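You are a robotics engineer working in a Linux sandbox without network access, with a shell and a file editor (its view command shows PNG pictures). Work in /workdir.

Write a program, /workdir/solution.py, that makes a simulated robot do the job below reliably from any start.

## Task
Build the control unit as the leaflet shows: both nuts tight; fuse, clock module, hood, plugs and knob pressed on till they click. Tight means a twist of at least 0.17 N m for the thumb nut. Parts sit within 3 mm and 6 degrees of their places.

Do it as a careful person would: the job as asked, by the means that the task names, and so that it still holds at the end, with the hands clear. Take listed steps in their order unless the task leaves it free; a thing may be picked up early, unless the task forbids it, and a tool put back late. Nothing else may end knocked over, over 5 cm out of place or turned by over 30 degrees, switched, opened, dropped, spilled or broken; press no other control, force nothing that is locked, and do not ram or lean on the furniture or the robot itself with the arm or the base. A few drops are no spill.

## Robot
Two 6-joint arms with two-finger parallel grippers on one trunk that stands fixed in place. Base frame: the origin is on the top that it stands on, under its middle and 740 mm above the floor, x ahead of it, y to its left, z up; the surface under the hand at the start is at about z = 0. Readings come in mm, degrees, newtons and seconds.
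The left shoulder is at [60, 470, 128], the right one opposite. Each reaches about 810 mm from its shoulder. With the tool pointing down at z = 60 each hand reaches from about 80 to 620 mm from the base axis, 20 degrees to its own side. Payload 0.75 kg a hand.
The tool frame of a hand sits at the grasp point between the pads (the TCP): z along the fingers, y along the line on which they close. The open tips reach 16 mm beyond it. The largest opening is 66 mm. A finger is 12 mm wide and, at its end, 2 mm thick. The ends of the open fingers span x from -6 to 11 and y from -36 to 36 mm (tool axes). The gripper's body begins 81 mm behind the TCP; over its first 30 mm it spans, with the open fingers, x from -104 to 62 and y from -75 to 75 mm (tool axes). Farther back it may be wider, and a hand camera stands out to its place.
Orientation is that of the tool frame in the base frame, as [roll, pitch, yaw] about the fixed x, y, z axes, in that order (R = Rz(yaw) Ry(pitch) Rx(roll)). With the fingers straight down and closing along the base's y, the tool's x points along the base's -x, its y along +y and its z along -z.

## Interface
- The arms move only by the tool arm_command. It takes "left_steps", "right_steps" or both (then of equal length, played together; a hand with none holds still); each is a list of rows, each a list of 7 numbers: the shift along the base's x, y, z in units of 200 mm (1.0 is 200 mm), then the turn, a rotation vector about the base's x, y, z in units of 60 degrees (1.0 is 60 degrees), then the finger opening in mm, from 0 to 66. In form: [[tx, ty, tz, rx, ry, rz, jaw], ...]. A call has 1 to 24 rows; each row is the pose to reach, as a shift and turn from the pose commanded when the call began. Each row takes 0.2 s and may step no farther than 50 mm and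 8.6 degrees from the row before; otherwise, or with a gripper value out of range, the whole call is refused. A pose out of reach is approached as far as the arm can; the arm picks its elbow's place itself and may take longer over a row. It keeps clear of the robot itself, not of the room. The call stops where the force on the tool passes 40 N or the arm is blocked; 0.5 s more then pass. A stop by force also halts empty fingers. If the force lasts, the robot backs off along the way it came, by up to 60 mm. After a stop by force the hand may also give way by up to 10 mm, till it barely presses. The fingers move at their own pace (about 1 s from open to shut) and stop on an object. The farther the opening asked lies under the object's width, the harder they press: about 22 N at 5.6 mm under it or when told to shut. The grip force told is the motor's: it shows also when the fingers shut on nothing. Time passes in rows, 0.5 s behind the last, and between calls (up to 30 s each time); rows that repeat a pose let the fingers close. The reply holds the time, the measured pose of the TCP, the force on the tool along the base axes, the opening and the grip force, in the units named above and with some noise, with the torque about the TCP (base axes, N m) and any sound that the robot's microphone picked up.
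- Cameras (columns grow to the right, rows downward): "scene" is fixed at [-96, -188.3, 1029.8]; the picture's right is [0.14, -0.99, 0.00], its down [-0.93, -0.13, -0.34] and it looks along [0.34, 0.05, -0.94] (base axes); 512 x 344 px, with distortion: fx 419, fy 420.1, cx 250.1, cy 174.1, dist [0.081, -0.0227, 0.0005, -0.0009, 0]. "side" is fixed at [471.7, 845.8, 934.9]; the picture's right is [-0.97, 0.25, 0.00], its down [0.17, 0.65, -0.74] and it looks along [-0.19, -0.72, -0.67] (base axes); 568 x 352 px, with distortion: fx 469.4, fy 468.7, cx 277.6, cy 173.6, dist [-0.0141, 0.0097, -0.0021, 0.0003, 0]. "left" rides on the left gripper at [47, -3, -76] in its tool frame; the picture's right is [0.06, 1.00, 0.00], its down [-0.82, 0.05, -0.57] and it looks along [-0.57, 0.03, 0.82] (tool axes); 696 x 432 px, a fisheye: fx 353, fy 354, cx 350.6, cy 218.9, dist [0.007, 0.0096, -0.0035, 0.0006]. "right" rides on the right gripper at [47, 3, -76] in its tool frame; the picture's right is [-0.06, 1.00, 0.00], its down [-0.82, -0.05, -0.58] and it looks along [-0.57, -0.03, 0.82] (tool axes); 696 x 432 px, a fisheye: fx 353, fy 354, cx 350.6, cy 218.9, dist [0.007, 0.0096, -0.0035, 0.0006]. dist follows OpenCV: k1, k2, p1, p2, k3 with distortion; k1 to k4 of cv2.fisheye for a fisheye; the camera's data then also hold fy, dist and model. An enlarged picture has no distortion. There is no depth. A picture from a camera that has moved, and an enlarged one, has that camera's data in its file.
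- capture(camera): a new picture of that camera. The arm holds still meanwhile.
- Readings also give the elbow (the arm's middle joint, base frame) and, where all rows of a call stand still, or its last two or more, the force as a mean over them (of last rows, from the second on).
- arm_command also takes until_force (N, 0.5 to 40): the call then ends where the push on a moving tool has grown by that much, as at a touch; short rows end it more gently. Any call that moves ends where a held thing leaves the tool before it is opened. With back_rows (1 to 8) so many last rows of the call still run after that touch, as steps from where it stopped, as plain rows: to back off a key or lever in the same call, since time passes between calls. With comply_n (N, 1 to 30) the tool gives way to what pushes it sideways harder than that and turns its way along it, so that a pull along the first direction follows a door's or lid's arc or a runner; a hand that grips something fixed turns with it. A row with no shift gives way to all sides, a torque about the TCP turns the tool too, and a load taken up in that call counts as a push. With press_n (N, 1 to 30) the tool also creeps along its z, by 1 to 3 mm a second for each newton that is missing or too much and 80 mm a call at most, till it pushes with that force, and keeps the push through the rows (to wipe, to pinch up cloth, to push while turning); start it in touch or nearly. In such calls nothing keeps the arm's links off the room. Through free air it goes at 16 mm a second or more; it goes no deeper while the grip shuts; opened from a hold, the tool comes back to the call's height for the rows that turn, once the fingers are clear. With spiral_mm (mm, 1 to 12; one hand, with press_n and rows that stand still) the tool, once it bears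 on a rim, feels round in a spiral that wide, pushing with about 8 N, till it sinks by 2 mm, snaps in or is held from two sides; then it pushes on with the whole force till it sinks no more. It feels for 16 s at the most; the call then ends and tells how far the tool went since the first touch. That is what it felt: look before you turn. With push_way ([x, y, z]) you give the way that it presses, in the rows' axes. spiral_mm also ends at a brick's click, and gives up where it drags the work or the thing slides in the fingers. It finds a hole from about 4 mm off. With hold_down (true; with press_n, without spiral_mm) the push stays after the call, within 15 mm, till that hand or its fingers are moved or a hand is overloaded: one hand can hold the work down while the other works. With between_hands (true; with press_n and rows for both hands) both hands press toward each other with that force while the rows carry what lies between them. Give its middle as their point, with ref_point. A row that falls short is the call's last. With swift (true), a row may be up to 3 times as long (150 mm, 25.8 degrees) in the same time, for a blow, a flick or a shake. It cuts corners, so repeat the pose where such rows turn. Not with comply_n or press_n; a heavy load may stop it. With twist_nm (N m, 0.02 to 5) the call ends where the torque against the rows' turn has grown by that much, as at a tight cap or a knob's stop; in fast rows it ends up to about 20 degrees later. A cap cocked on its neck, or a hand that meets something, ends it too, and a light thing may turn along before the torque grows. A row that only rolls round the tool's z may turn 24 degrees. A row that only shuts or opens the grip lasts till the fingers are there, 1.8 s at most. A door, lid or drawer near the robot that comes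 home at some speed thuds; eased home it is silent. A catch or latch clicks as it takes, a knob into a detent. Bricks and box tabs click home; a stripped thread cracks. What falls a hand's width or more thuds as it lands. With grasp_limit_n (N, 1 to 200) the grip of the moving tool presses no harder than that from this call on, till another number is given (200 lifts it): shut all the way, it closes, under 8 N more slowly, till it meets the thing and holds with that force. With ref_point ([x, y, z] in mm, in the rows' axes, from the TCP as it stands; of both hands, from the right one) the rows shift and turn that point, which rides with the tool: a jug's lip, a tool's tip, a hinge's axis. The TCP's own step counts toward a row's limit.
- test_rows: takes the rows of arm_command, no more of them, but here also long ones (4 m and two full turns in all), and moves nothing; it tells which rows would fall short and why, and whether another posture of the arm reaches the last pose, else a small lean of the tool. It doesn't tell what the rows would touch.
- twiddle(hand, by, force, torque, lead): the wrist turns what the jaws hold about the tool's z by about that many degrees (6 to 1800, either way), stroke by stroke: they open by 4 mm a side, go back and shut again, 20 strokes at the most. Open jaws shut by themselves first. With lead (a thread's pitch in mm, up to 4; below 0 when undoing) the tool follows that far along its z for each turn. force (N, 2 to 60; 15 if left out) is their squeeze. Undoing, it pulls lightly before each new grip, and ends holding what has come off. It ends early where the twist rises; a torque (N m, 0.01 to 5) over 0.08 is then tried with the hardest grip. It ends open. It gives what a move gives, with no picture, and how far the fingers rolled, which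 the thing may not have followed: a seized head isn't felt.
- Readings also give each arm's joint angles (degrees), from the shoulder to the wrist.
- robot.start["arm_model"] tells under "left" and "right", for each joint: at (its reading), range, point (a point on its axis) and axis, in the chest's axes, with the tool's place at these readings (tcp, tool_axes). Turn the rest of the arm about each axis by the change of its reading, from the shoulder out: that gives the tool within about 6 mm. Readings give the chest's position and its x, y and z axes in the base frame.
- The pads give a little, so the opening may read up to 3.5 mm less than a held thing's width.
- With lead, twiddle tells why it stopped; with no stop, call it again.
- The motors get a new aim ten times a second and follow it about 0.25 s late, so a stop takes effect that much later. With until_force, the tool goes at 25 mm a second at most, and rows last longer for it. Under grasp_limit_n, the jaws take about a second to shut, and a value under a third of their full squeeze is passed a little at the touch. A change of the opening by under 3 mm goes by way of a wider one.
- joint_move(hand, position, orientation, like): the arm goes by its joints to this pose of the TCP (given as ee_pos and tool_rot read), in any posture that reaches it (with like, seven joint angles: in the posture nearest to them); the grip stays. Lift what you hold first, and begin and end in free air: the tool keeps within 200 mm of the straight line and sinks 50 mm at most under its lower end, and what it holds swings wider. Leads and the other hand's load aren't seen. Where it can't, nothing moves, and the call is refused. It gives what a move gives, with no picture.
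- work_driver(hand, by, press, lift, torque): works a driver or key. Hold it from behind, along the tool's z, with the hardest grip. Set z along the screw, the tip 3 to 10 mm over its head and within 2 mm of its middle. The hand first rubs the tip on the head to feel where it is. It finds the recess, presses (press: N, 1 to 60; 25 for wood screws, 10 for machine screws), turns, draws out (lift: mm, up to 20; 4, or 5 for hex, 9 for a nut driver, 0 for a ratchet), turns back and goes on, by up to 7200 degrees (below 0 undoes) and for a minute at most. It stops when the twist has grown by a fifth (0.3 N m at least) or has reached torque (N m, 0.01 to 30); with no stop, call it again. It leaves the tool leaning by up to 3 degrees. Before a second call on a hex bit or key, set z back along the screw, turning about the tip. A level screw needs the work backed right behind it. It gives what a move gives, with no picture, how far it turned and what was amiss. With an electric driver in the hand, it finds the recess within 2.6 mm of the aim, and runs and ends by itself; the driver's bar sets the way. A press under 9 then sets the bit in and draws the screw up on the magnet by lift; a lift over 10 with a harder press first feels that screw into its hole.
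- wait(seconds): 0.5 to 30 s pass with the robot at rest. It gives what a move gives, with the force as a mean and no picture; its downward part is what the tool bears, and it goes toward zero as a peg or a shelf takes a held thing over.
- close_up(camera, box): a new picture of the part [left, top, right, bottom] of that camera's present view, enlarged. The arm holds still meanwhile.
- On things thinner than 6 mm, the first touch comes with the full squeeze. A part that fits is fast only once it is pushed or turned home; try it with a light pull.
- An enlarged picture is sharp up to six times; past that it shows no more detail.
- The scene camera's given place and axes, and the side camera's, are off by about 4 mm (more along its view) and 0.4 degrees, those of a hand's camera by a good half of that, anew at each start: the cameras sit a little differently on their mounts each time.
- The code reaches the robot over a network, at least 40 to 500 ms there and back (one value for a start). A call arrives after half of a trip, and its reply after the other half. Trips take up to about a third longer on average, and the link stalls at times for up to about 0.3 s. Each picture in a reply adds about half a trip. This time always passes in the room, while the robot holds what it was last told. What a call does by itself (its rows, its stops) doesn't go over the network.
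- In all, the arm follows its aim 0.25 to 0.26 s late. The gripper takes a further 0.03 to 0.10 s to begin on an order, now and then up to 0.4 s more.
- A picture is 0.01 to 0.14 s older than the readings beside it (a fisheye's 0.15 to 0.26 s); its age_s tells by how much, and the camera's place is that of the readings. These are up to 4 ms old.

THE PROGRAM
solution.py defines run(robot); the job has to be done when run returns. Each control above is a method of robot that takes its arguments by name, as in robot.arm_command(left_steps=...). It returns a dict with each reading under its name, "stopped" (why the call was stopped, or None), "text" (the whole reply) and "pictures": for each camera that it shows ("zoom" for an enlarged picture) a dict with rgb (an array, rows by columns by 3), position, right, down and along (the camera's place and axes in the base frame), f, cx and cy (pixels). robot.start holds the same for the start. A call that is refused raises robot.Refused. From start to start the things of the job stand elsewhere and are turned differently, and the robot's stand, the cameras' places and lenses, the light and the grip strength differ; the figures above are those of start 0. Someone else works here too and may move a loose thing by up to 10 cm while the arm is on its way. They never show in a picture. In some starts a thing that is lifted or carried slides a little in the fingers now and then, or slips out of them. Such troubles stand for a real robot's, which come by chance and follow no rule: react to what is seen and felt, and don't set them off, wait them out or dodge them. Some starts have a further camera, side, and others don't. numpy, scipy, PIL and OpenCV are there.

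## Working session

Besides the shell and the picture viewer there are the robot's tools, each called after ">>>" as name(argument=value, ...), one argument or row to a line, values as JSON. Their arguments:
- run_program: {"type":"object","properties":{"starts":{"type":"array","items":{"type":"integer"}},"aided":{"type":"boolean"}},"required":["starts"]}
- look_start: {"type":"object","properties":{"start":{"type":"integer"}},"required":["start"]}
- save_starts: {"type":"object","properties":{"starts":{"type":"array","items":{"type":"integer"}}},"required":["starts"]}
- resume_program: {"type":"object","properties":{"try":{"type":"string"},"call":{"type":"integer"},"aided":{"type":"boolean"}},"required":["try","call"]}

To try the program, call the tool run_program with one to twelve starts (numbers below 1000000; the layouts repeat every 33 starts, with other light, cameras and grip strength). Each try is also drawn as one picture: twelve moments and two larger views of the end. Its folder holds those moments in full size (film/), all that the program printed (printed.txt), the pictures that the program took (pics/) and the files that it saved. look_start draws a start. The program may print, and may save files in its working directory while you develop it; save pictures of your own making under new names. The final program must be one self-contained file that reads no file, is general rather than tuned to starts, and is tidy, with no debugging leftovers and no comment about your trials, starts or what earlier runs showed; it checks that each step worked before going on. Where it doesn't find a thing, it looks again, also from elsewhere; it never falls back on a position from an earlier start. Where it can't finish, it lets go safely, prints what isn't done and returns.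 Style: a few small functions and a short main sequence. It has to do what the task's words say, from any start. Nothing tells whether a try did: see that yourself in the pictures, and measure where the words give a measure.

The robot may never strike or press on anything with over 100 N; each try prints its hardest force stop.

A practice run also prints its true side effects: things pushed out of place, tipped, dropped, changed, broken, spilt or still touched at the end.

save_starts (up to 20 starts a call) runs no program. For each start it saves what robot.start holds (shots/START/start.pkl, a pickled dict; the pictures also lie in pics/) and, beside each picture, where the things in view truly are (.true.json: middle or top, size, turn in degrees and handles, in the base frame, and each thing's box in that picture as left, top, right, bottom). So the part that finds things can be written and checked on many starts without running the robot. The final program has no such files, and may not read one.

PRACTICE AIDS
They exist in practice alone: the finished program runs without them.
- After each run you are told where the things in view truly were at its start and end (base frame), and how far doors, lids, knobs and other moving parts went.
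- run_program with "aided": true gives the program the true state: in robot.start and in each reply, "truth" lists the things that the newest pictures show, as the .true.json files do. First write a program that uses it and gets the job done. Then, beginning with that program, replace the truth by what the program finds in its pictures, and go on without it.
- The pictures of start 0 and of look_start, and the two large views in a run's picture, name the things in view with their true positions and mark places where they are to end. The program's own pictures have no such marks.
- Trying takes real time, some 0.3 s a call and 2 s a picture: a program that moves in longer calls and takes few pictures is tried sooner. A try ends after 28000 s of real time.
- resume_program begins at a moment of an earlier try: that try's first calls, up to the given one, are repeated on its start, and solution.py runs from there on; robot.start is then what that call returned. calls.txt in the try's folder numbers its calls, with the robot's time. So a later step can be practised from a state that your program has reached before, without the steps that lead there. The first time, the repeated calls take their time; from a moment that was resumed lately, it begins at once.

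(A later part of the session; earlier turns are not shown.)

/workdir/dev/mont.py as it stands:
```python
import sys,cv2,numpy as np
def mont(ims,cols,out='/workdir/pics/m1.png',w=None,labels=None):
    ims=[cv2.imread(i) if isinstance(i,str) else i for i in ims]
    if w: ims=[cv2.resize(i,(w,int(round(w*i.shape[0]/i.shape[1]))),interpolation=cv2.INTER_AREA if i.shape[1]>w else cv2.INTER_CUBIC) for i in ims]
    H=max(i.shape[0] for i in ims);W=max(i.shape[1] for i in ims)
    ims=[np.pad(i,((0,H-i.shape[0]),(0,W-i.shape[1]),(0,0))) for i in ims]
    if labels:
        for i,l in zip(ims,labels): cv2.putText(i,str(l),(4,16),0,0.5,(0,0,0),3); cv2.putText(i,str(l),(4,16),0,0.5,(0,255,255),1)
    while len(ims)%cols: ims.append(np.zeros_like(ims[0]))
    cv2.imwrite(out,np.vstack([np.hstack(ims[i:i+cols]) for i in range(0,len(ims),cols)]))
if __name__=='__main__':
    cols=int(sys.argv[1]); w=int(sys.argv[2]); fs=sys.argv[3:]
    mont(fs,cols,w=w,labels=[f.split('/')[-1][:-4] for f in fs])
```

>>> run_program(
  starts=[35,38,44,46,51,55,62,63,65,67,72,73],
)

```text
start 35: the program ran to its end; ended at 1666 s after 1157 calls; force stops 0; side effects: none; picture: runs/043_start35/film.png
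truly, at the start (base frame, mm): control unit base middle [387.0, -97.0, 36.0], turned 5.0 degrees; supply board middle [315.0, -255.0, 22.0], turned -90.0 degrees; logic board middle [440.0, -228.0, 16.0], turned -93.0 degrees; display board middle [202.0, -264.0, 24.0], turned -34.0 degrees; spacer middle [442.0, -29.0, 11.0], turned 161.0 degrees; spacer middle [278.0, 236.0, 11.0], turned 142.0 degrees; spacer middle [459.0, 194.0, 11.0], turned 42.0 degrees; spacer middle [179.0, -61.0, 11.0], turned -99.0 degrees; thumb nut middle [371.0, 13.0, 7.0], turned -9.0 degrees; thumb nut middle [452.0, 30.0, 7.0], turned -111.0 degrees; blade fuse middle [178.0, 9.0, 3.0], turned -153.0 degrees; clock module middle [297.0, 33.0, 9.0], turned 19.0 degrees; terminal plug middle [131.0, 16.0, 13.0], turned -103.0 degrees; terminal plug middle [318.0, 225.0, 13.0], turned -33.0 degrees; control knob middle [241.0, 19.0, 8.0], turned -105.0 degrees; control unit hood middle [293.0, -454.0, 38.0], turned 52.0 degrees
truly, at the end (base frame, mm): control unit base middle [345.0, -98.0, 36.0], turned 2.0 degrees; supply board middle [345.0, -98.0, 24.0], turned 2.0 degrees; logic board middle [345.0, -98.0, 47.0], turned 2.0 degrees; display board middle [345.0, -99.0, 78.0], turned 2.0 degrees; spacer middle [407.0, -93.0, 51.0], turned 142.0 degrees; spacer middle [283.0, -98.0, 28.0], turned 139.0 degrees; spacer middle [283.0, -97.0, 51.0], turned 1.0 degrees; spacer middle [406.0, -93.0, 28.0], turned -109.0 degrees; thumb nut middle [407.0, -93.0, 70.0], turned -66.0 degrees; thumb nut middle [283.0, -97.0, 70.0], turned -177.0 degrees; blade fuse middle [353.0, -94.0, 27.0], turned -178.0 degrees; clock module middle [349.0, -95.0, 51.0], turned 2.0 degrees; terminal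 plug middle [330.0, -85.0, 85.0], turned -178.0 degrees; terminal plug middle [364.0, -84.0, 85.0], turned -178.0 degrees; control knob middle [365.0, -109.0, 92.0], turned -139.0 degrees; control unit hood middle [345.0, -98.0, 45.0], turned 2.0 degrees
The control unit is built.

start 38: the program ran to its end; ended at 2063 s after 1259 calls; force stops 0; side effects: none; picture: runs/043_start38/film.png
truly, at the start (base frame, mm): control unit base middle [364.0, -66.0, 36.0], turned -172.0 degrees; supply board middle [243.0, -183.0, 9.0], turned 18.0 degrees; logic board middle [393.0, -305.0, 21.0], turned -90.0 degrees; display board middle [144.0, -289.0, 18.0], turned 0.0 degrees; spacer middle [142.0, -19.0, 11.0], turned 8.0 degrees; spacer middle [362.0, -154.0, 11.0], turned 152.0 degrees; spacer middle [269.0, 170.0, 7.0], turned -2.0 degrees; spacer middle [455.0, 198.0, 11.0], turned 92.0 degrees; thumb nut middle [131.0, 116.0, 7.0], turned -150.0 degrees; thumb nut middle [430.0, -172.0, 7.0], turned 84.0 degrees; blade fuse middle [174.0, -50.0, 3.0], turned -113.0 degrees; clock module middle [515.0, 190.0, 9.0], turned 65.0 degrees; terminal plug middle [510.0, 103.0, 13.0], turned -146.0 degrees; terminal plug middle [408.0, 176.0, 10.0], turned -79.0 degrees; control knob middle [324.0, 106.0, 22.0], turned 97.0 degrees; control unit hood middle [292.0, -522.0, 38.0], turned -101.0 degrees
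truly, at the end (base frame, mm): control unit base middle [337.0, -83.0, 36.0], turned 170.0 degrees; supply board middle [337.0, -83.0, 24.0], turned 170.0 degrees; logic board middle [337.0, -83.0, 47.0], turned 170.0 degrees; display board middle [338.0, -83.0, 78.0], turned 170.0 degrees; spacer middle [276.0, -76.0, 51.0], turned -29.0 degrees; spacer middle [397.0, -96.0, 51.0], turned 145.0 degrees; spacer middle [276.0, -76.0, 28.0], turned -48.0 degrees; spacer middle [398.0, -97.0, 28.0], turned 82.0 degrees; thumb nut middle [276.0, -75.0, 70.0], turned 109.0 degrees; thumb nut middle [398.0, -97.0, 70.0], turned -117.0 degrees; blade fuse middle [328.0, -85.0, 27.0], turned 170.0 degrees; clock module middle [332.0, -85.0, 51.0], turned -10.0 degrees; terminal plug middle [350.0, -99.0, 85.0], turned 170.0 degrees; terminal plug middle [317.0, -93.0, 85.0], turned 170.0 degrees; control knob middle [321.0, -69.0, 92.0], turned 159.0 degrees; control unit hood middle [337.0, -83.0, 45.0], turned 170.0 degrees
The control unit is built.

start 44: the program ran to its end; ended at 2520 s after 1601 calls; force stops 0; side effects: none; picture: runs/043_start44/film.png
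truly, at the start (base frame, mm): control unit base middle [244.0, -46.0, 36.0], turned -94.0 degrees; supply board middle [146.0, -253.0, 9.0], turned 94.0 degrees; logic board middle [384.0, -203.0, 21.0], turned 92.0 degrees; display board middle [140.0, 9.0, 16.0], turned -115.0 degrees; spacer middle [480.0, 204.0, 11.0], turned 35.0 degrees; spacer middle [457.0, 116.0, 11.0], turned 95.0 degrees; spacer middle [323.0, -123.0, 11.0], turned 176.0 degrees; spacer middle [169.0, -111.0, 11.0], turned -150.0 degrees; thumb nut middle [141.0, 171.0, 7.0], turned 170.0 degrees; thumb nut middle [366.0, 239.0, 7.0], turned -73.0 degrees; blade fuse middle [419.0, 221.0, 3.0], turned 150.0 degrees; clock module middle [467.0, -211.0, 9.0], turned -141.0 degrees; terminal plug middle [349.0, -30.0, 13.0], turned 96.0 degrees; terminal plug middle [545.0, 240.0, 13.0], turned -24.0 degrees; control knob middle [397.0, -19.0, 8.0], turned -51.0 degrees; control unit hood middle [344.0, -459.0, 38.0], turned 163.0 degrees
truly, at the end (base frame, mm): control unit base middle [239.0, -52.0, 36.0], turned -93.0 degrees; supply board middle [239.0, -52.0, 24.0], turned -93.0 degrees; logic board middle [239.0, -52.0, 47.0], turned -93.0 degrees; display board middle [238.0, -52.0, 78.0], turned -93.0 degrees; spacer middle [238.0, -114.0, 28.0], turned -60.0 degrees; spacer middle [245.0, 10.0, 28.0], turned 82.0 degrees; spacer middle [239.0, -114.0, 51.0], turned 175.0 degrees; spacer middle [245.0, 10.0, 51.0], turned 177.0 degrees; thumb nut middle [245.0, 10.0, 70.0], turned -160.0 degrees; thumb nut middle [239.0, -114.0, 70.0], turned -63.0 degrees; blade fuse middle [241.0, -60.0, 27.0], turned 87.0 degrees; terminal plug middle [253.0, -37.0, 86.0], turned 86.0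 degrees; terminal plug middle [251.0, -72.0, 85.0], turned -93.0 degrees; control knob middle [226.0, -70.0, 92.0], turned -20.0 degrees; control unit hood middle [239.0, -52.0, 45.0], turned -93.0 degrees; buzzer middle [295.0, 285.0, 16.0], turned 0.0 degrees
logic board: the logic board is not where it was
logic board: the logic board jams
clock module: the clock module is not home
clock module: the unit is not where it was
nut: the nut is not home
The control unit is built.

start 46: the program ran to its end; ended at 1682 s after 1106 calls; force stops 0; side effects: none; picture: runs/043_start46/film.png
truly, at the start (base frame, mm): control unit base middle [273.0, -9.0, 36.0], turned -93.0 degrees; supply board middle [387.0, 23.0, 9.0], turned -107.0 degrees; logic board middle [276.0, -288.0, 21.0], turned 159.0 degrees; display board middle [185.0, -28.0, 16.0], turned 82.0 degrees; spacer middle [413.0, 202.0, 25.0], turned 74.0 degrees; spacer middle [294.0, 175.0, 25.0], turned 169.0 degrees; spacer middle [464.0, 203.0, 11.0], turned 87.0 degrees; spacer middle [250.0, -120.0, 11.0], turned -126.0 degrees; thumb nut middle [507.0, 266.0, 7.0], turned -78.0 degrees; thumb nut middle [216.0, 217.0, 21.0], turned -54.0 degrees; blade fuse middle [110.0, 212.0, 3.0], turned -39.0 degrees; clock module middle [476.0, -37.0, 9.0], turned 76.0 degrees; terminal plug middle [351.0, 276.0, 13.0], turned -76.0 degrees; terminal plug middle [75.0, 211.0, 13.0], turned 89.0 degrees; control knob middle [306.0, 270.0, 8.0], turned -118.0 degrees; control unit hood middle [374.0, -429.0, 38.0], turned -16.0 degrees
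truly, at the end (base frame, mm): control unit base middle [270.0, -7.0, 36.0], turned -93.0 degrees; supply board middle [269.0, -7.0, 24.0], turned -93.0 degrees; logic board middle [269.0, -7.0, 47.0], turned -93.0 degrees; display board middle [269.0, -6.0, 78.0], turned -93.0 degrees; spacer middle [269.0, -69.0, 28.0], turned 107.0 degrees; spacer middle [276.0, 55.0, 28.0], turned -180.0 degrees; spacer middle [269.0, -69.0, 51.0], turned 32.0 degrees; spacer middle [276.0, 54.0, 51.0], turned -57.0 degrees; thumb nut middle [276.0, 55.0, 70.0], turned 175.0 degrees; thumb nut middle [269.0, -69.0, 70.0], turned -169.0 degrees; blade fuse middle [272.0, -16.0, 27.0], turned 87.0 degrees; clock module middle [272.0, -12.0, 51.0], turned 86.0 degrees; terminal plug middle [284.0, 8.0, 85.0], turned -93.0 degrees; terminal plug middle [282.0, -26.0, 85.0], turned 87.0 degrees; control knob middle [257.0, -25.0, 92.0], turned 167.0 degrees; control unit hood middle [270.0, -7.0, 45.0], turned -93.0 degrees
The control unit is built.

start 51: the program ran to its end; ended at 2695 s after 1564 calls; force stops 0; side effects: none; picture: runs/043_start51/film.png
truly, at the start (base frame, mm): control unit base middle [156.0, -12.0, 36.0], turned -156.0 degrees; supply board middle [277.0, -266.0, 22.0], turned -107.0 degrees; logic board middle [352.0, -289.0, 21.0], turned -107.0 degrees; display board middle [145.0, -151.0, 22.0], turned -14.0 degrees; spacer middle [372.0, 247.0, 11.0], turned -43.0 degrees; spacer middle [396.0, -10.0, 11.0], turned 79.0 degrees; spacer middle [298.0, 51.0, 7.0], turned 176.0 degrees; spacer middle [507.0, 189.0, 11.0], turned -134.0 degrees; thumb nut middle [146.0, 180.0, 7.0], turned 158.0 degrees; thumb nut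 middle [461.0, 5.0, 7.0], turned -66.0 degrees; blade fuse middle [297.0, 180.0, 17.0], turned 179.0 degrees; clock module middle [347.0, -9.0, 9.0], turned 39.0 degrees; terminal plug middle [388.0, -62.0, 13.0], turned -122.0 degrees; terminal plug middle [273.0, -6.0, 13.0], turned 32.0 degrees; control knob middle [299.0, -87.0, 8.0], turned -105.0 degrees; control unit hood middle [353.0, -498.0, 38.0], turned -90.0 degrees
truly, at the end (base frame, mm): control unit base middle [153.0, 0.0, 36.0], turned -161.0 degrees; supply board middle [153.0, 0.0, 24.0], turned -161.0 degrees; logic board middle [153.0, 0.0, 47.0], turned -161.0 degrees; display board middle [152.0, 1.0, 78.0], turned -161.0 degrees; spacer middle [95.0, -22.0, 28.0], turned -132.0 degrees; spacer middle [212.0, 18.0, 51.0], turned 94.0 degrees; spacer middle [212.0, 18.0, 28.0], turned 153.0 degrees; spacer middle [95.0, -22.0, 51.0], turned -145.0 degrees; thumb nut middle [95.0, -23.0, 70.0], turned 107.0 degrees; thumb nut middle [212.0, 18.0, 70.0], turned -92.0 degrees; blade fuse middle [147.0, -5.0, 27.0], turned -161.0 degrees; clock module middle [150.0, -4.0, 51.0], turned -161.0 degrees; terminal plug middle [171.0, -7.0, 85.0], turned -162.0 degrees; terminal plug middle [139.0, -19.0, 85.0], turned 18.0 degrees; control knob middle [131.0, 5.0, 92.0], turned -101.0 degrees; control unit hood middle [153.0, 0.0, 45.0], turned -161.0 degrees
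spacer: the spacer is not where it was
spacer: the fingers missed the spacer
hood: the right arm was stopped: stopped in row 5 (right hand): the held thing left the tool; the commanded pose is now the measured one
The control unit is built.

start 55: the program ran to its end; ended at 1971 s after 1199 calls; force stops 0; side effects: none; picture: runs/043_start55/film.png
truly, at the start (base frame, mm): control unit base middle [225.0, -57.0, 36.0], turned 32.0 degrees; supply board middle [286.0, -312.0, 22.0], turned 31.0 degrees; logic board middle [392.0, -41.0, 8.0], turned 66.0 degrees; display board middle [65.0, -277.0, 25.0], turned 138.0 degrees; spacer middle [285.0, 225.0, 11.0], turned 58.0 degrees; spacer middle [167.0, 114.0, 11.0], turned 31.0 degrees; spacer middle [185.0, 156.0, 11.0], turned 53.0 degrees; spacer middle [467.0, 118.0, 11.0], turned 125.0 degrees; thumb nut middle [348.0, 80.0, 21.0], turned 106.0 degrees; thumb nut middle [396.0, 187.0, 21.0], turned 1.0 degrees; blade fuse middle [157.0, 240.0, 3.0], turned 4.0 degrees; clock module middle [533.0, 164.0, 9.0], turned -43.0 degrees; terminal plug middle [458.0, 79.0, 13.0], turned -38.0 degrees; terminal plug middle [483.0, 156.0, 13.0], turned -157.0 degrees; control knob middle [187.0, 47.0, 8.0], turned -155.0 degrees; control unit hood middle [336.0, -500.0, 38.0], turned 143.0 degrees
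truly, at the end (base frame, mm): control unit base middle [232.0, -49.0, 36.0], turned 29.0 degrees; supply board middle [232.0, -49.0, 24.0], turned 29.0 degrees; logic board middle [232.0, -49.0, 47.0], turned 29.0 degrees; display board middle [233.0, -49.0, 78.0], turned 29.0 degrees; spacer middle [177.0, -77.0, 28.0], turned -41.0 degrees; spacer middle [285.0, -16.0, 28.0], turned 0.0 degrees; spacer middle [177.0, -77.0, 51.0], turned 116.0 degrees; spacer middle [285.0, -16.0, 51.0], turned 71.0 degrees; thumb nut middle [177.0, -76.0, 70.0], turned 42.0 degrees; thumb nut middle [285.0, -16.0, 70.0], turned -52.0 degrees; blade fuse middle [238.0, -42.0, 27.0], turned 29.0 degrees; clock module middle [234.0, -45.0, 51.0], turned -151.0 degrees; terminal plug middle [213.0, -44.0, 85.0], turned -150.0 degrees; terminal plug middle [242.0, -28.0, 85.0], turned -150.0 degrees; control knob middle [254.0, -49.0, 92.0], turned -174.0 degrees; control unit hood middle [232.0, -49.0, 45.0], turned 29.0 degrees
hood: the hood is not where it was
The control unit is built.

start 62: the program ran to its end; ended at 1840 s after 1077 calls; force stops 0; side effects: none; picture: runs/043_start62/film.png
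truly, at the start (base frame, mm): control unit base middle [258.0, -77.0, 36.0], turned 78.0 degrees; supply board middle [301.0, -285.0, 22.0], turned -76.0 degrees; logic board middle [399.0, -270.0, 21.0], turned -95.0 degrees; display board middle [159.0, -227.0, 16.0], turned -95.0 degrees; spacer middle [167.0, 200.0, 11.0], turned -110.0 degrees; spacer middle [378.0, 71.0, 7.0], turned -178.0 degrees; spacer middle [460.0, -58.0, 11.0], turned -3.0 degrees; spacer middle [185.0, 265.0, 11.0], turned 35.0 degrees; thumb nut middle [381.0, -39.0, 7.0], turned -107.0 degrees; thumb nut middle [451.0, 104.0, 7.0], turned -46.0 degrees; blade fuse middle [336.0, -48.0, 3.0], turned 101.0 degrees; clock module middle [107.0, -83.0, 9.0], turned -31.0 degrees; terminal plug middle [353.0, -140.0, 13.0], turned -112.0 degrees; terminal plug middle [405.0, -92.0, 13.0], turned 173.0 degrees; control knob middle [368.0, 139.0, 22.0], turned 26.0 degrees; control unit hood middle [354.0, -511.0, 38.0], turned 55.0 degrees
truly, at the end (base frame, mm): control unit base middle [262.0, -83.0, 36.0], turned 76.0 degrees; supply board middle [262.0, -83.0, 24.0], turned 76.0 degrees; logic board middle [262.0, -84.0, 47.0], turned 75.0 degrees; display board middle [262.0, -83.0, 78.0], turned 75.0 degrees; spacer middle [274.0, -23.0, 28.0], turned -45.0 degrees; spacer middle [244.0, -143.0, 28.0], turned -133.0 degrees; spacer middle [275.0, -23.0, 51.0], turned 5.0 degrees; spacer middle [243.0, -143.0, 51.0], turned 44.0 degrees; thumb nut middle [274.0, -22.0, 70.0], turned 164.0 degrees; thumb nut middle [244.0, -142.0, 70.0], turned -63.0 degrees; blade fuse middle [261.0, -74.0, 29.0], turned 76.0 degrees; clock module middle [260.0, -79.0, 51.0], turned -105.0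 degrees; terminal plug middle [245.0, -94.0, 85.0], turned -104.0 degrees; terminal plug middle [253.0, -61.0, 85.0], turned -105.0 degrees; control knob middle [277.0, -67.0, 92.0], turned -8.0 degrees; control unit hood middle [262.0, -83.0, 45.0], turned 76.0 degrees
fuse: the fuse is not where it was
The control unit is built.

start 63: the program ran to its end; ended at 1599 s after 1033 calls; force stops 0; side effects: none; picture: runs/043_start63/film.png
truly, at the start (base frame, mm): control unit base middle [265.0, 0.0, 36.0], turned -90.0 degrees; supply board middle [433.0, -133.0, 22.0], turned -95.0 degrees; logic board middle [147.0, 25.0, 8.0], turned 133.0 degrees; display board middle [272.0, -223.0, 28.0], turned 162.0 degrees; spacer middle [260.0, 156.0, 25.0], turned 83.0 degrees; spacer middle [180.0, 310.0, 11.0], turned 119.0 degrees; spacer middle [160.0, -159.0, 11.0], turned -65.0 degrees; spacer middle [448.0, 11.0, 11.0], turned -52.0 degrees; thumb nut middle [167.0, 172.0, 7.0], turned -89.0 degrees; thumb nut middle [371.0, 8.0, 7.0], turned 32.0 degrees; blade fuse middle [367.0, -46.0, 3.0], turned 69.0 degrees; clock module middle [103.0, 222.0, 9.0], turned -27.0 degrees; terminal plug middle [345.0, 277.0, 13.0], turned 52.0 degrees; terminal plug middle [325.0, -73.0, 13.0], turned -107.0 degrees; control knob middle [458.0, 193.0, 11.0], turned -99.0 degrees; control unit hood middle [355.0, -415.0, 38.0], turned 103.0 degrees
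truly, at the end (base frame, mm): control unit base middle [266.0, 0.0, 36.0], turned -91.0 degrees; supply board middle [265.0, 0.0, 24.0], turned -91.0 degrees; logic board middle [266.0, 0.0, 47.0], turned -91.0 degrees; display board middle [265.0, 0.0, 78.0], turned -91.0 degrees; spacer middle [269.0, 62.0, 28.0], turned 74.0 degrees; spacer middle [268.0, -63.0, 51.0], turned -151.0 degrees; spacer middle [268.0, -63.0, 28.0], turned -86.0 degrees; spacer middle [269.0, 62.0, 51.0], turned -34.0 degrees; thumb nut middle [269.0, 62.0, 70.0], turned -84.0 degrees; thumb nut middle [268.0, -62.0, 70.0], turned -39.0 degrees; blade fuse middle [268.0, -8.0, 27.0], turned 89.0 degrees; clock module middle [268.0, -4.0, 51.0], turned -91.0 degrees; terminal plug middle [279.0, 15.0, 85.0], turned 89.0 degrees; terminal plug middle [279.0, -19.0, 85.0], turned -91.0 degrees; control knob middle [254.0, -19.0, 92.0], turned -32.0 degrees; control unit hood middle [266.0, 0.0, 45.0], turned -90.0 degrees
The control unit is built.

start 65: the program ran to its end; ended at 2238 s after 1427 calls; force stops 0; side effects: none; picture: runs/043_start65/film.png
truly, at the start (base frame, mm): control unit base middle [265.0, -50.0, 36.0], turned -90.0 degrees; supply board middle [286.0, -243.0, 22.0], turned 56.0 degrees; logic board middle [438.0, -365.0, 8.0], turned -141.0 degrees; display board middle [158.0, -229.0, 16.0], turned 108.0 degrees; spacer middle [206.0, 21.0, 11.0], turned -95.0 degrees; spacer middle [157.0, 69.0, 11.0], turned 109.0 degrees; spacer middle [174.0, 223.0, 11.0], turned 75.0 degrees; spacer middle [139.0, -62.0, 11.0], turned -94.0 degrees; thumb nut middle [387.0, 192.0, 21.0], turned 177.0 degrees; thumb nut middle [220.0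, 189.0, 21.0], turned 40.0 degrees; blade fuse middle [436.0, -128.0, 3.0], turned 35.0 degrees; clock module middle [333.0, 36.0, 9.0], turned -157.0 degrees; terminal plug middle [161.0, 163.0, 13.0], turned 105.0 degrees; terminal plug middle [375.0, -106.0, 13.0], turned 20.0 degrees; control knob middle [215.0, 48.0, 11.0], turned -1.0 degrees; control unit hood middle [406.0, -343.0, 45.0], turned 13.0 degrees
truly, at the end (base frame, mm): control unit base middle [262.0, -53.0, 36.0], turned -92.0 degrees; supply board middle [261.0, -53.0, 24.0], turned -92.0 degrees; logic board middle [261.0, -52.0, 47.0], turned -92.0 degrees; display board middle [261.0, -53.0, 78.0], turned -92.0 degrees; spacer middle [262.0, -115.0, 51.0], turned -132.0 degrees; spacer middle [267.0, 9.0, 28.0], turned 137.0 degrees; spacer middle [262.0, -115.0, 28.0], turned 67.0 degrees; spacer middle [266.0, 9.0, 51.0], turned -94.0 degrees; thumb nut middle [262.0, -115.0, 70.0], turned 99.0 degrees; thumb nut middle [267.0, 9.0, 70.0], turned -14.0 degrees; blade fuse middle [264.0, -62.0, 28.0], turned 88.0 degrees; clock module middle [264.0, -57.0, 51.0], turned -92.0 degrees; terminal plug middle [276.0, -39.0, 85.0], turned 88.0 degrees; terminal plug middle [274.0, -73.0, 85.0], turned 88.0 degrees; control knob middle [249.0, -72.0, 92.0], turned -44.0 degrees; control unit hood middle [262.0, -53.0, 45.0], turned -92.0 degrees
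logic board: no logic board is to be seen
logic board: there is no room to grasp the logic board
logic board: the right arm was stopped: stopped in row 1 (right hand): the held thing left the tool; the commanded pose is now the measured one
nut: the nut is not where it was
The control unit is built.

start 67: the program ran to its end; ended at 2956 s after 1730 calls; force stops 0; side effects: none; picture: runs/043_start67/film.png
truly, at the start (base frame, mm): control unit base middle [113.0, -42.0, 36.0], turned 98.0 degrees; supply board middle [158.0, -283.0, 9.0], turned -105.0 degrees; logic board middle [420.0, -290.0, 21.0], turned 72.0 degrees; display board middle [247.0, -293.0, 29.0], turned -94.0 degrees; spacer middle [353.0, -139.0, 11.0], turned 176.0 degrees; spacer middle [318.0, -195.0, 11.0], turned -123.0 degrees; spacer middle [418.0, 179.0, 11.0], turned 150.0 degrees; spacer middle [307.0, -212.0, 7.0], turned 174.0 degrees; thumb nut middle [234.0, -102.0, 7.0], turned -156.0 degrees; thumb nut middle [219.0, 91.0, 21.0], turned 101.0 degrees; blade fuse middle [318.0, 172.0, 3.0], turned -27.0 degrees; clock module middle [544.0, 195.0, 9.0], turned 65.0 degrees; terminal plug middle [118.0, 105.0, 13.0], turned -74.0 degrees; terminal plug middle [350.0, -94.0, 13.0], turned 16.0 degrees; control knob middle [457.0, -103.0, 8.0], turned 71.0 degrees; control unit hood middle [309.0, -532.0, 38.0], turned 114.0 degrees
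truly, at the end (base frame, mm): control unit base middle [113.0, -61.0, 36.0], turned 96.0 degrees; supply board middle [113.0, -61.0, 24.0], turned 96.0 degrees; logic board middle [113.0, -61.0, 47.0], turned 96.0 degrees; display board middle [113.0, -61.0, 78.0], turned 96.0 degrees; spacer middle [116.0, -123.0, 51.0], turned -177.0 degrees; spacer middle [103.0, 0.0, 51.0], turned -118.0 degrees; spacer middle [116.0, -123.0, 28.0], turned 62.0 degrees; spacer middle [103.0, 1.0, 28.0], turned 127.0 degrees; thumb nut middle [116.0, -123.0, 70.0], turned 149.0 degrees; thumb nut middle [103.0, 1.0, 70.0], turned -104.0 degrees; blade fuse middle [109.0, -53.0, 28.0], turned 96.0 degrees; clock module middle [109.0, -58.0, 51.0], turned 96.0 degrees; terminal plug middle [101.0, -77.0, 85.0], turned -84.0 degrees; terminal plug middle [97.0, -44.0, 85.0], turned -83.0 degrees; control knob middle [122.0, -41.0, 92.0], turned 107.0 degrees; control unit hood middle [113.0, -61.0, 45.0], turned 96.0 degrees
fuse: the fuse is not home
knob: the knob is not where it was
The control unit is built.

start 72: the program ran to its end; ended at 2674 s after 1762 calls; force stops 0; side effects: none; picture: runs/043_start72/film.png
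truly, at the start (base frame, mm): control unit base middle [244.0, -42.0, 36.0], turned -83.0 degrees; supply board middle [158.0, -187.0, 16.0], turned 175.0 degrees; logic board middle [345.0, -315.0, 18.0], turned 11.0 degrees; display board middle [340.0, -50.0, 16.0], turned -86.0 degrees; spacer middle [154.0, 89.0, 11.0], turned 2.0 degrees; spacer middle [412.0, 85.0, 11.0], turned 45.0 degrees; spacer middle [169.0, 128.0, 7.0], turned 96.0 degrees; spacer middle [369.0, -156.0, 11.0], turned 85.0 degrees; thumb nut middle [207.0, 170.0, 21.0], turned 123.0 degrees; thumb nut middle [159.0, -125.0, 7.0], turned -20.0 degrees; blade fuse middle [302.0, 69.0, 3.0], turned -163.0 degrees; clock module middle [414.0, -51.0, 9.0], turned -7.0 degrees; terminal plug middle [461.0, 68.0, 13.0], turned 140.0 degrees; terminal plug middle [400.0, 16.0, 13.0], turned 136.0 degrees; control knob middle [155.0, 23.0, 8.0], turned 177.0 degrees; control unit hood middle [231.0, -498.0, 38.0], turned 64.0 degrees
truly, at the end (base frame, mm): control unit base middle [255.0, -31.0, 36.0], turned -80.0 degrees; supply board middle [256.0, -30.0, 24.0], turned -80.0 degrees; logic board middle [255.0, -31.0, 47.0], turned -79.0 degrees; display board middle [255.0, -31.0, 78.0], turned -80.0 degrees; spacer middle [270.0, -91.0, 28.0], turned 38.0 degrees; spacer middle [247.0, 31.0, 28.0], turned 42.0 degrees; spacer middle [270.0, -91.0, 51.0], turned -21.0 degrees; spacer middle [247.0, 31.0, 51.0], turned 90.0 degrees; thumb nut middle [270.0, -91.0, 70.0], turned -87.0 degrees; thumb nut middle [247.0, 31.0, 70.0], turned -102.0 degrees; blade fuse middle [260.0, -38.0, 27.0], turned -80.0 degrees; clock module middle [259.0, -34.0, 51.0], turned 100.0 degrees; terminal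 plug middle [266.0, -14.0, 85.0], turned 100.0 degrees; terminal plug middle [272.0, -48.0, 85.0], turned 100.0 degrees; control knob middle [248.0, -52.0, 92.0], turned 156.0 degrees; control unit hood middle [255.0, -31.0, 45.0], turned -80.0 degrees
fuse: the fuse is not home
fuse: the fingers missed the fuse
fuse: the fuse is not home
spacer: the fingers missed the spacer
The control unit is built.

start 73: the program ran to its end; ended at 2971 s after 1598 calls; force stops 0; side effects: none; picture: runs/043_start73/film.png
truly, at the start (base frame, mm): control unit base middle [292.0, -48.0, 36.0], turned 90.0 degrees; supply board middle [92.0, -253.0, 9.0], turned 154.0 degrees; logic board middle [410.0, -342.0, 16.0], turned 94.0 degrees; display board middle [152.0, -43.0, 16.0], turned 58.0 degrees; spacer middle [159.0, 158.0, 11.0], turned 81.0 degrees; spacer middle [431.0, 44.0, 11.0], turned -54.0 degrees; spacer middle [198.0, 259.0, 7.0], turned -178.0 degrees; spacer middle [321.0, 107.0, 25.0], turned -136.0 degrees; thumb nut middle [495.0, 198.0, 7.0], turned -76.0 degrees; thumb nut middle [244.0, -204.0, 15.0], turned 156.0 degrees; blade fuse middle [414.0, -70.0, 3.0], turned 48.0 degrees; clock module middle [377.0, -127.0, 9.0], turned -168.0 degrees; terminal plug middle [95.0, 172.0, 13.0], turned -170.0 degrees; terminal plug middle [388.0, 25.0, 13.0], turned -92.0 degrees; control knob middle [187.0, 131.0, 11.0], turned -98.0 degrees; control unit hood middle [275.0, -441.0, 38.0], turned 94.0 degrees
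truly, at the end (base frame, mm): control unit base middle [291.0, -50.0, 36.0], turned 90.0 degrees; supply board middle [291.0, -51.0, 24.0], turned 90.0 degrees; logic board middle [291.0, -51.0, 47.0], turned 90.0 degrees; display board middle [228.0, -65.0, 11.0], turned 93.0 degrees; spacer middle [289.0, 12.0, 28.0], turned 109.0 degrees; spacer middle [288.0, -112.0, 51.0], turned -6.0 degrees; spacer middle [288.0, 12.0, 51.0], turned 166.0 degrees; spacer middle [288.0, -112.0, 28.0], turned -82.0 degrees; thumb nut middle [495.0, 198.0, 7.0], turned -76.0 degrees; thumb nut middle [243.0, -204.0, 15.0], turned 156.0 degrees; blade fuse middle [288.0, -43.0, 28.0], turned 90.0 degrees; clock module middle [288.0, -47.0, 51.0], turned -89.0 degrees; terminal plug middle [95.0, 172.0, 13.0], turned -170.0 degrees; terminal plug middle [388.0, 25.0, 13.0], turned -92.0 degrees; control knob middle [187.0, 131.0, 11.0], turned -98.0 degrees; control unit hood middle [275.0, -441.0, 38.0], turned 94.0 degrees
supply board: the supply board jams
fuse: the fuse is not where it was
fuse: the fingers missed the fuse
logic board: the right arm was stopped: stopped in row 1 (right hand): the held thing left the tool; the commanded pose is now the measured one
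logic board: the logic board jams
display board: the display board is not home
display board: the display board is not where it was
display board: the display board is not where it was
display board: the display board is not where it was
display board: the display board is not where it was
display board: the display board is not where it was
display board: the display board is not where it was
display board: the display board is not where it was
Not done: display board, nut, nut, hood, green plug, orange plug, knob
```

```bash
cd /workdir; ls runs/043_start73; ls runs/043_start73/pics | wc -l; ls runs/043_start73/pics | grep png | sed 's/.png//' | tr '\n' ' ' | sed 's/[0-9]*_left //g; s/[0-9]*_right //g; s/_zoom//g'; echo; ls runs/043_start44/pics | grep png | sed 's/.png//' | tr '\n' ' ' | sed 's/[0-9]*_left //g; s/[0-9]*_right //g; s/_zoom//g'; cat runs/043_start73/pics/$(ls runs/043_start73/pics | grep zoom.json | tail -1)
```

```text
calls.txt
film
film.png
pics
printed.txt
solution.py
832
000_scene 000_side 095 097 1001 1004 1006 1009 1017 101 1020 1026 1033 1036 1039 1041 1044 1052 1055 1068 1074 1076 110 113 1154 1156 1158 1160 1237 1239 1241 1243 130 1321 1323 1325 1327 1405 1407 1409 1411 1415 1494 1496 1498 1500 1577 1580 1582 1585 1663 1665 1667 1669 227 229 231 233 237 246 249 259 269 271 274 277 282 364 367 370 457 459 462 480 482 486 495 498 527 538 544 548 602 605 612 621 623 626 628 631 640 643 649 658 660 663 665 668 756 758 760 762 765 773 776 790 879 881 883 885 888 896 899 906 913 915 917 919 922 931 934 958 963 967 975 979 992 999 
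000_scene 000_side 092 094 097 1006 1008 1026 1028 1046 1048 1066 1068 108 1091 1093 1119 111 1121 1151 1153 1156 1177 1179 1182 118 1191 1194 1206 1212 1214 1291 1293 1295 1297 129 1300 1308 1311 1326 132 1332 1334 1338 1351 1353 1368 136 1370 1387 1389 138 1404 1406 141 1424 1426 1446 1448 1474 1476 1479 1487 1490 1531 1533 1536 1545 1548 1561 1572 1574 1587 1589 1592 1600 1604 1622 162 1634 1636 1639 1647 1649 164 1661 169 179 182 202 204 207 216 219 232 243 245 247 249 252 273 275 278 287 290 297 302 305 318 328 330 333 335 416 418 421 430 433 441 532 534 536 538 541 549 552 564 574 576 578 580 583 591 594 604 621 623 702 704 782 784 786 788 791 799 802 816 825 827 830 839 842 855 862 864 866 868 871 879 882 889 897 899 901 903 906 914 917 923 929 931 935 937 940 948 951 961 967 969 972 985 988 {"position": [294.0, -32.6, 213.7], "right": [0.872, 0.4861, 0.0581], "down": [0.349, -0.7004, 0.6226], "along": [0.3433, -0.5226, -0.7804], "f": 969.4, "cx": 697.6, "cy": 645.6, "age_s": 0.242}
```

View /workdir/runs/043_start73/film.png

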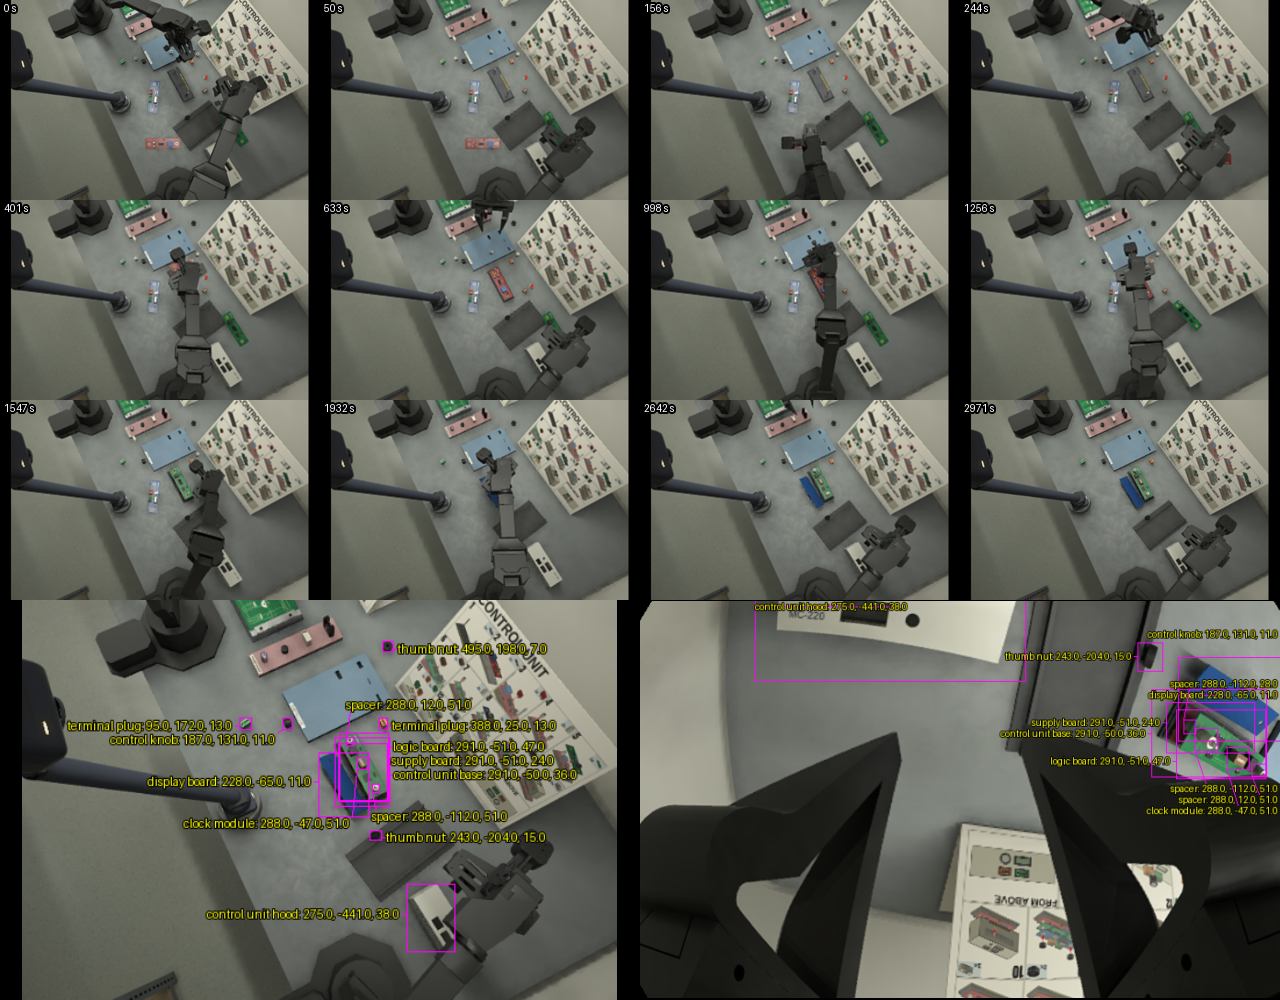

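```bash
cd /workdir; P=runs/043_start73/pics; python3 dev/mont.py 4 380 $(for i in 1039 1044 1052 1055 1068 1074 1076 1160; do echo $P/${i}_zoom.png; done); cp pics/m1.png pics/m2.png; P=runs/043_start44/pics; python3 dev/mont.py 6 260 $(for i in 578 580 583 591 594 604 621 623 702 704 782 784 786 788 791 799 802 816 825 827 830 839 842 855; do echo $P/${i}_zoom.png; done)
```

```text
(no output)
```

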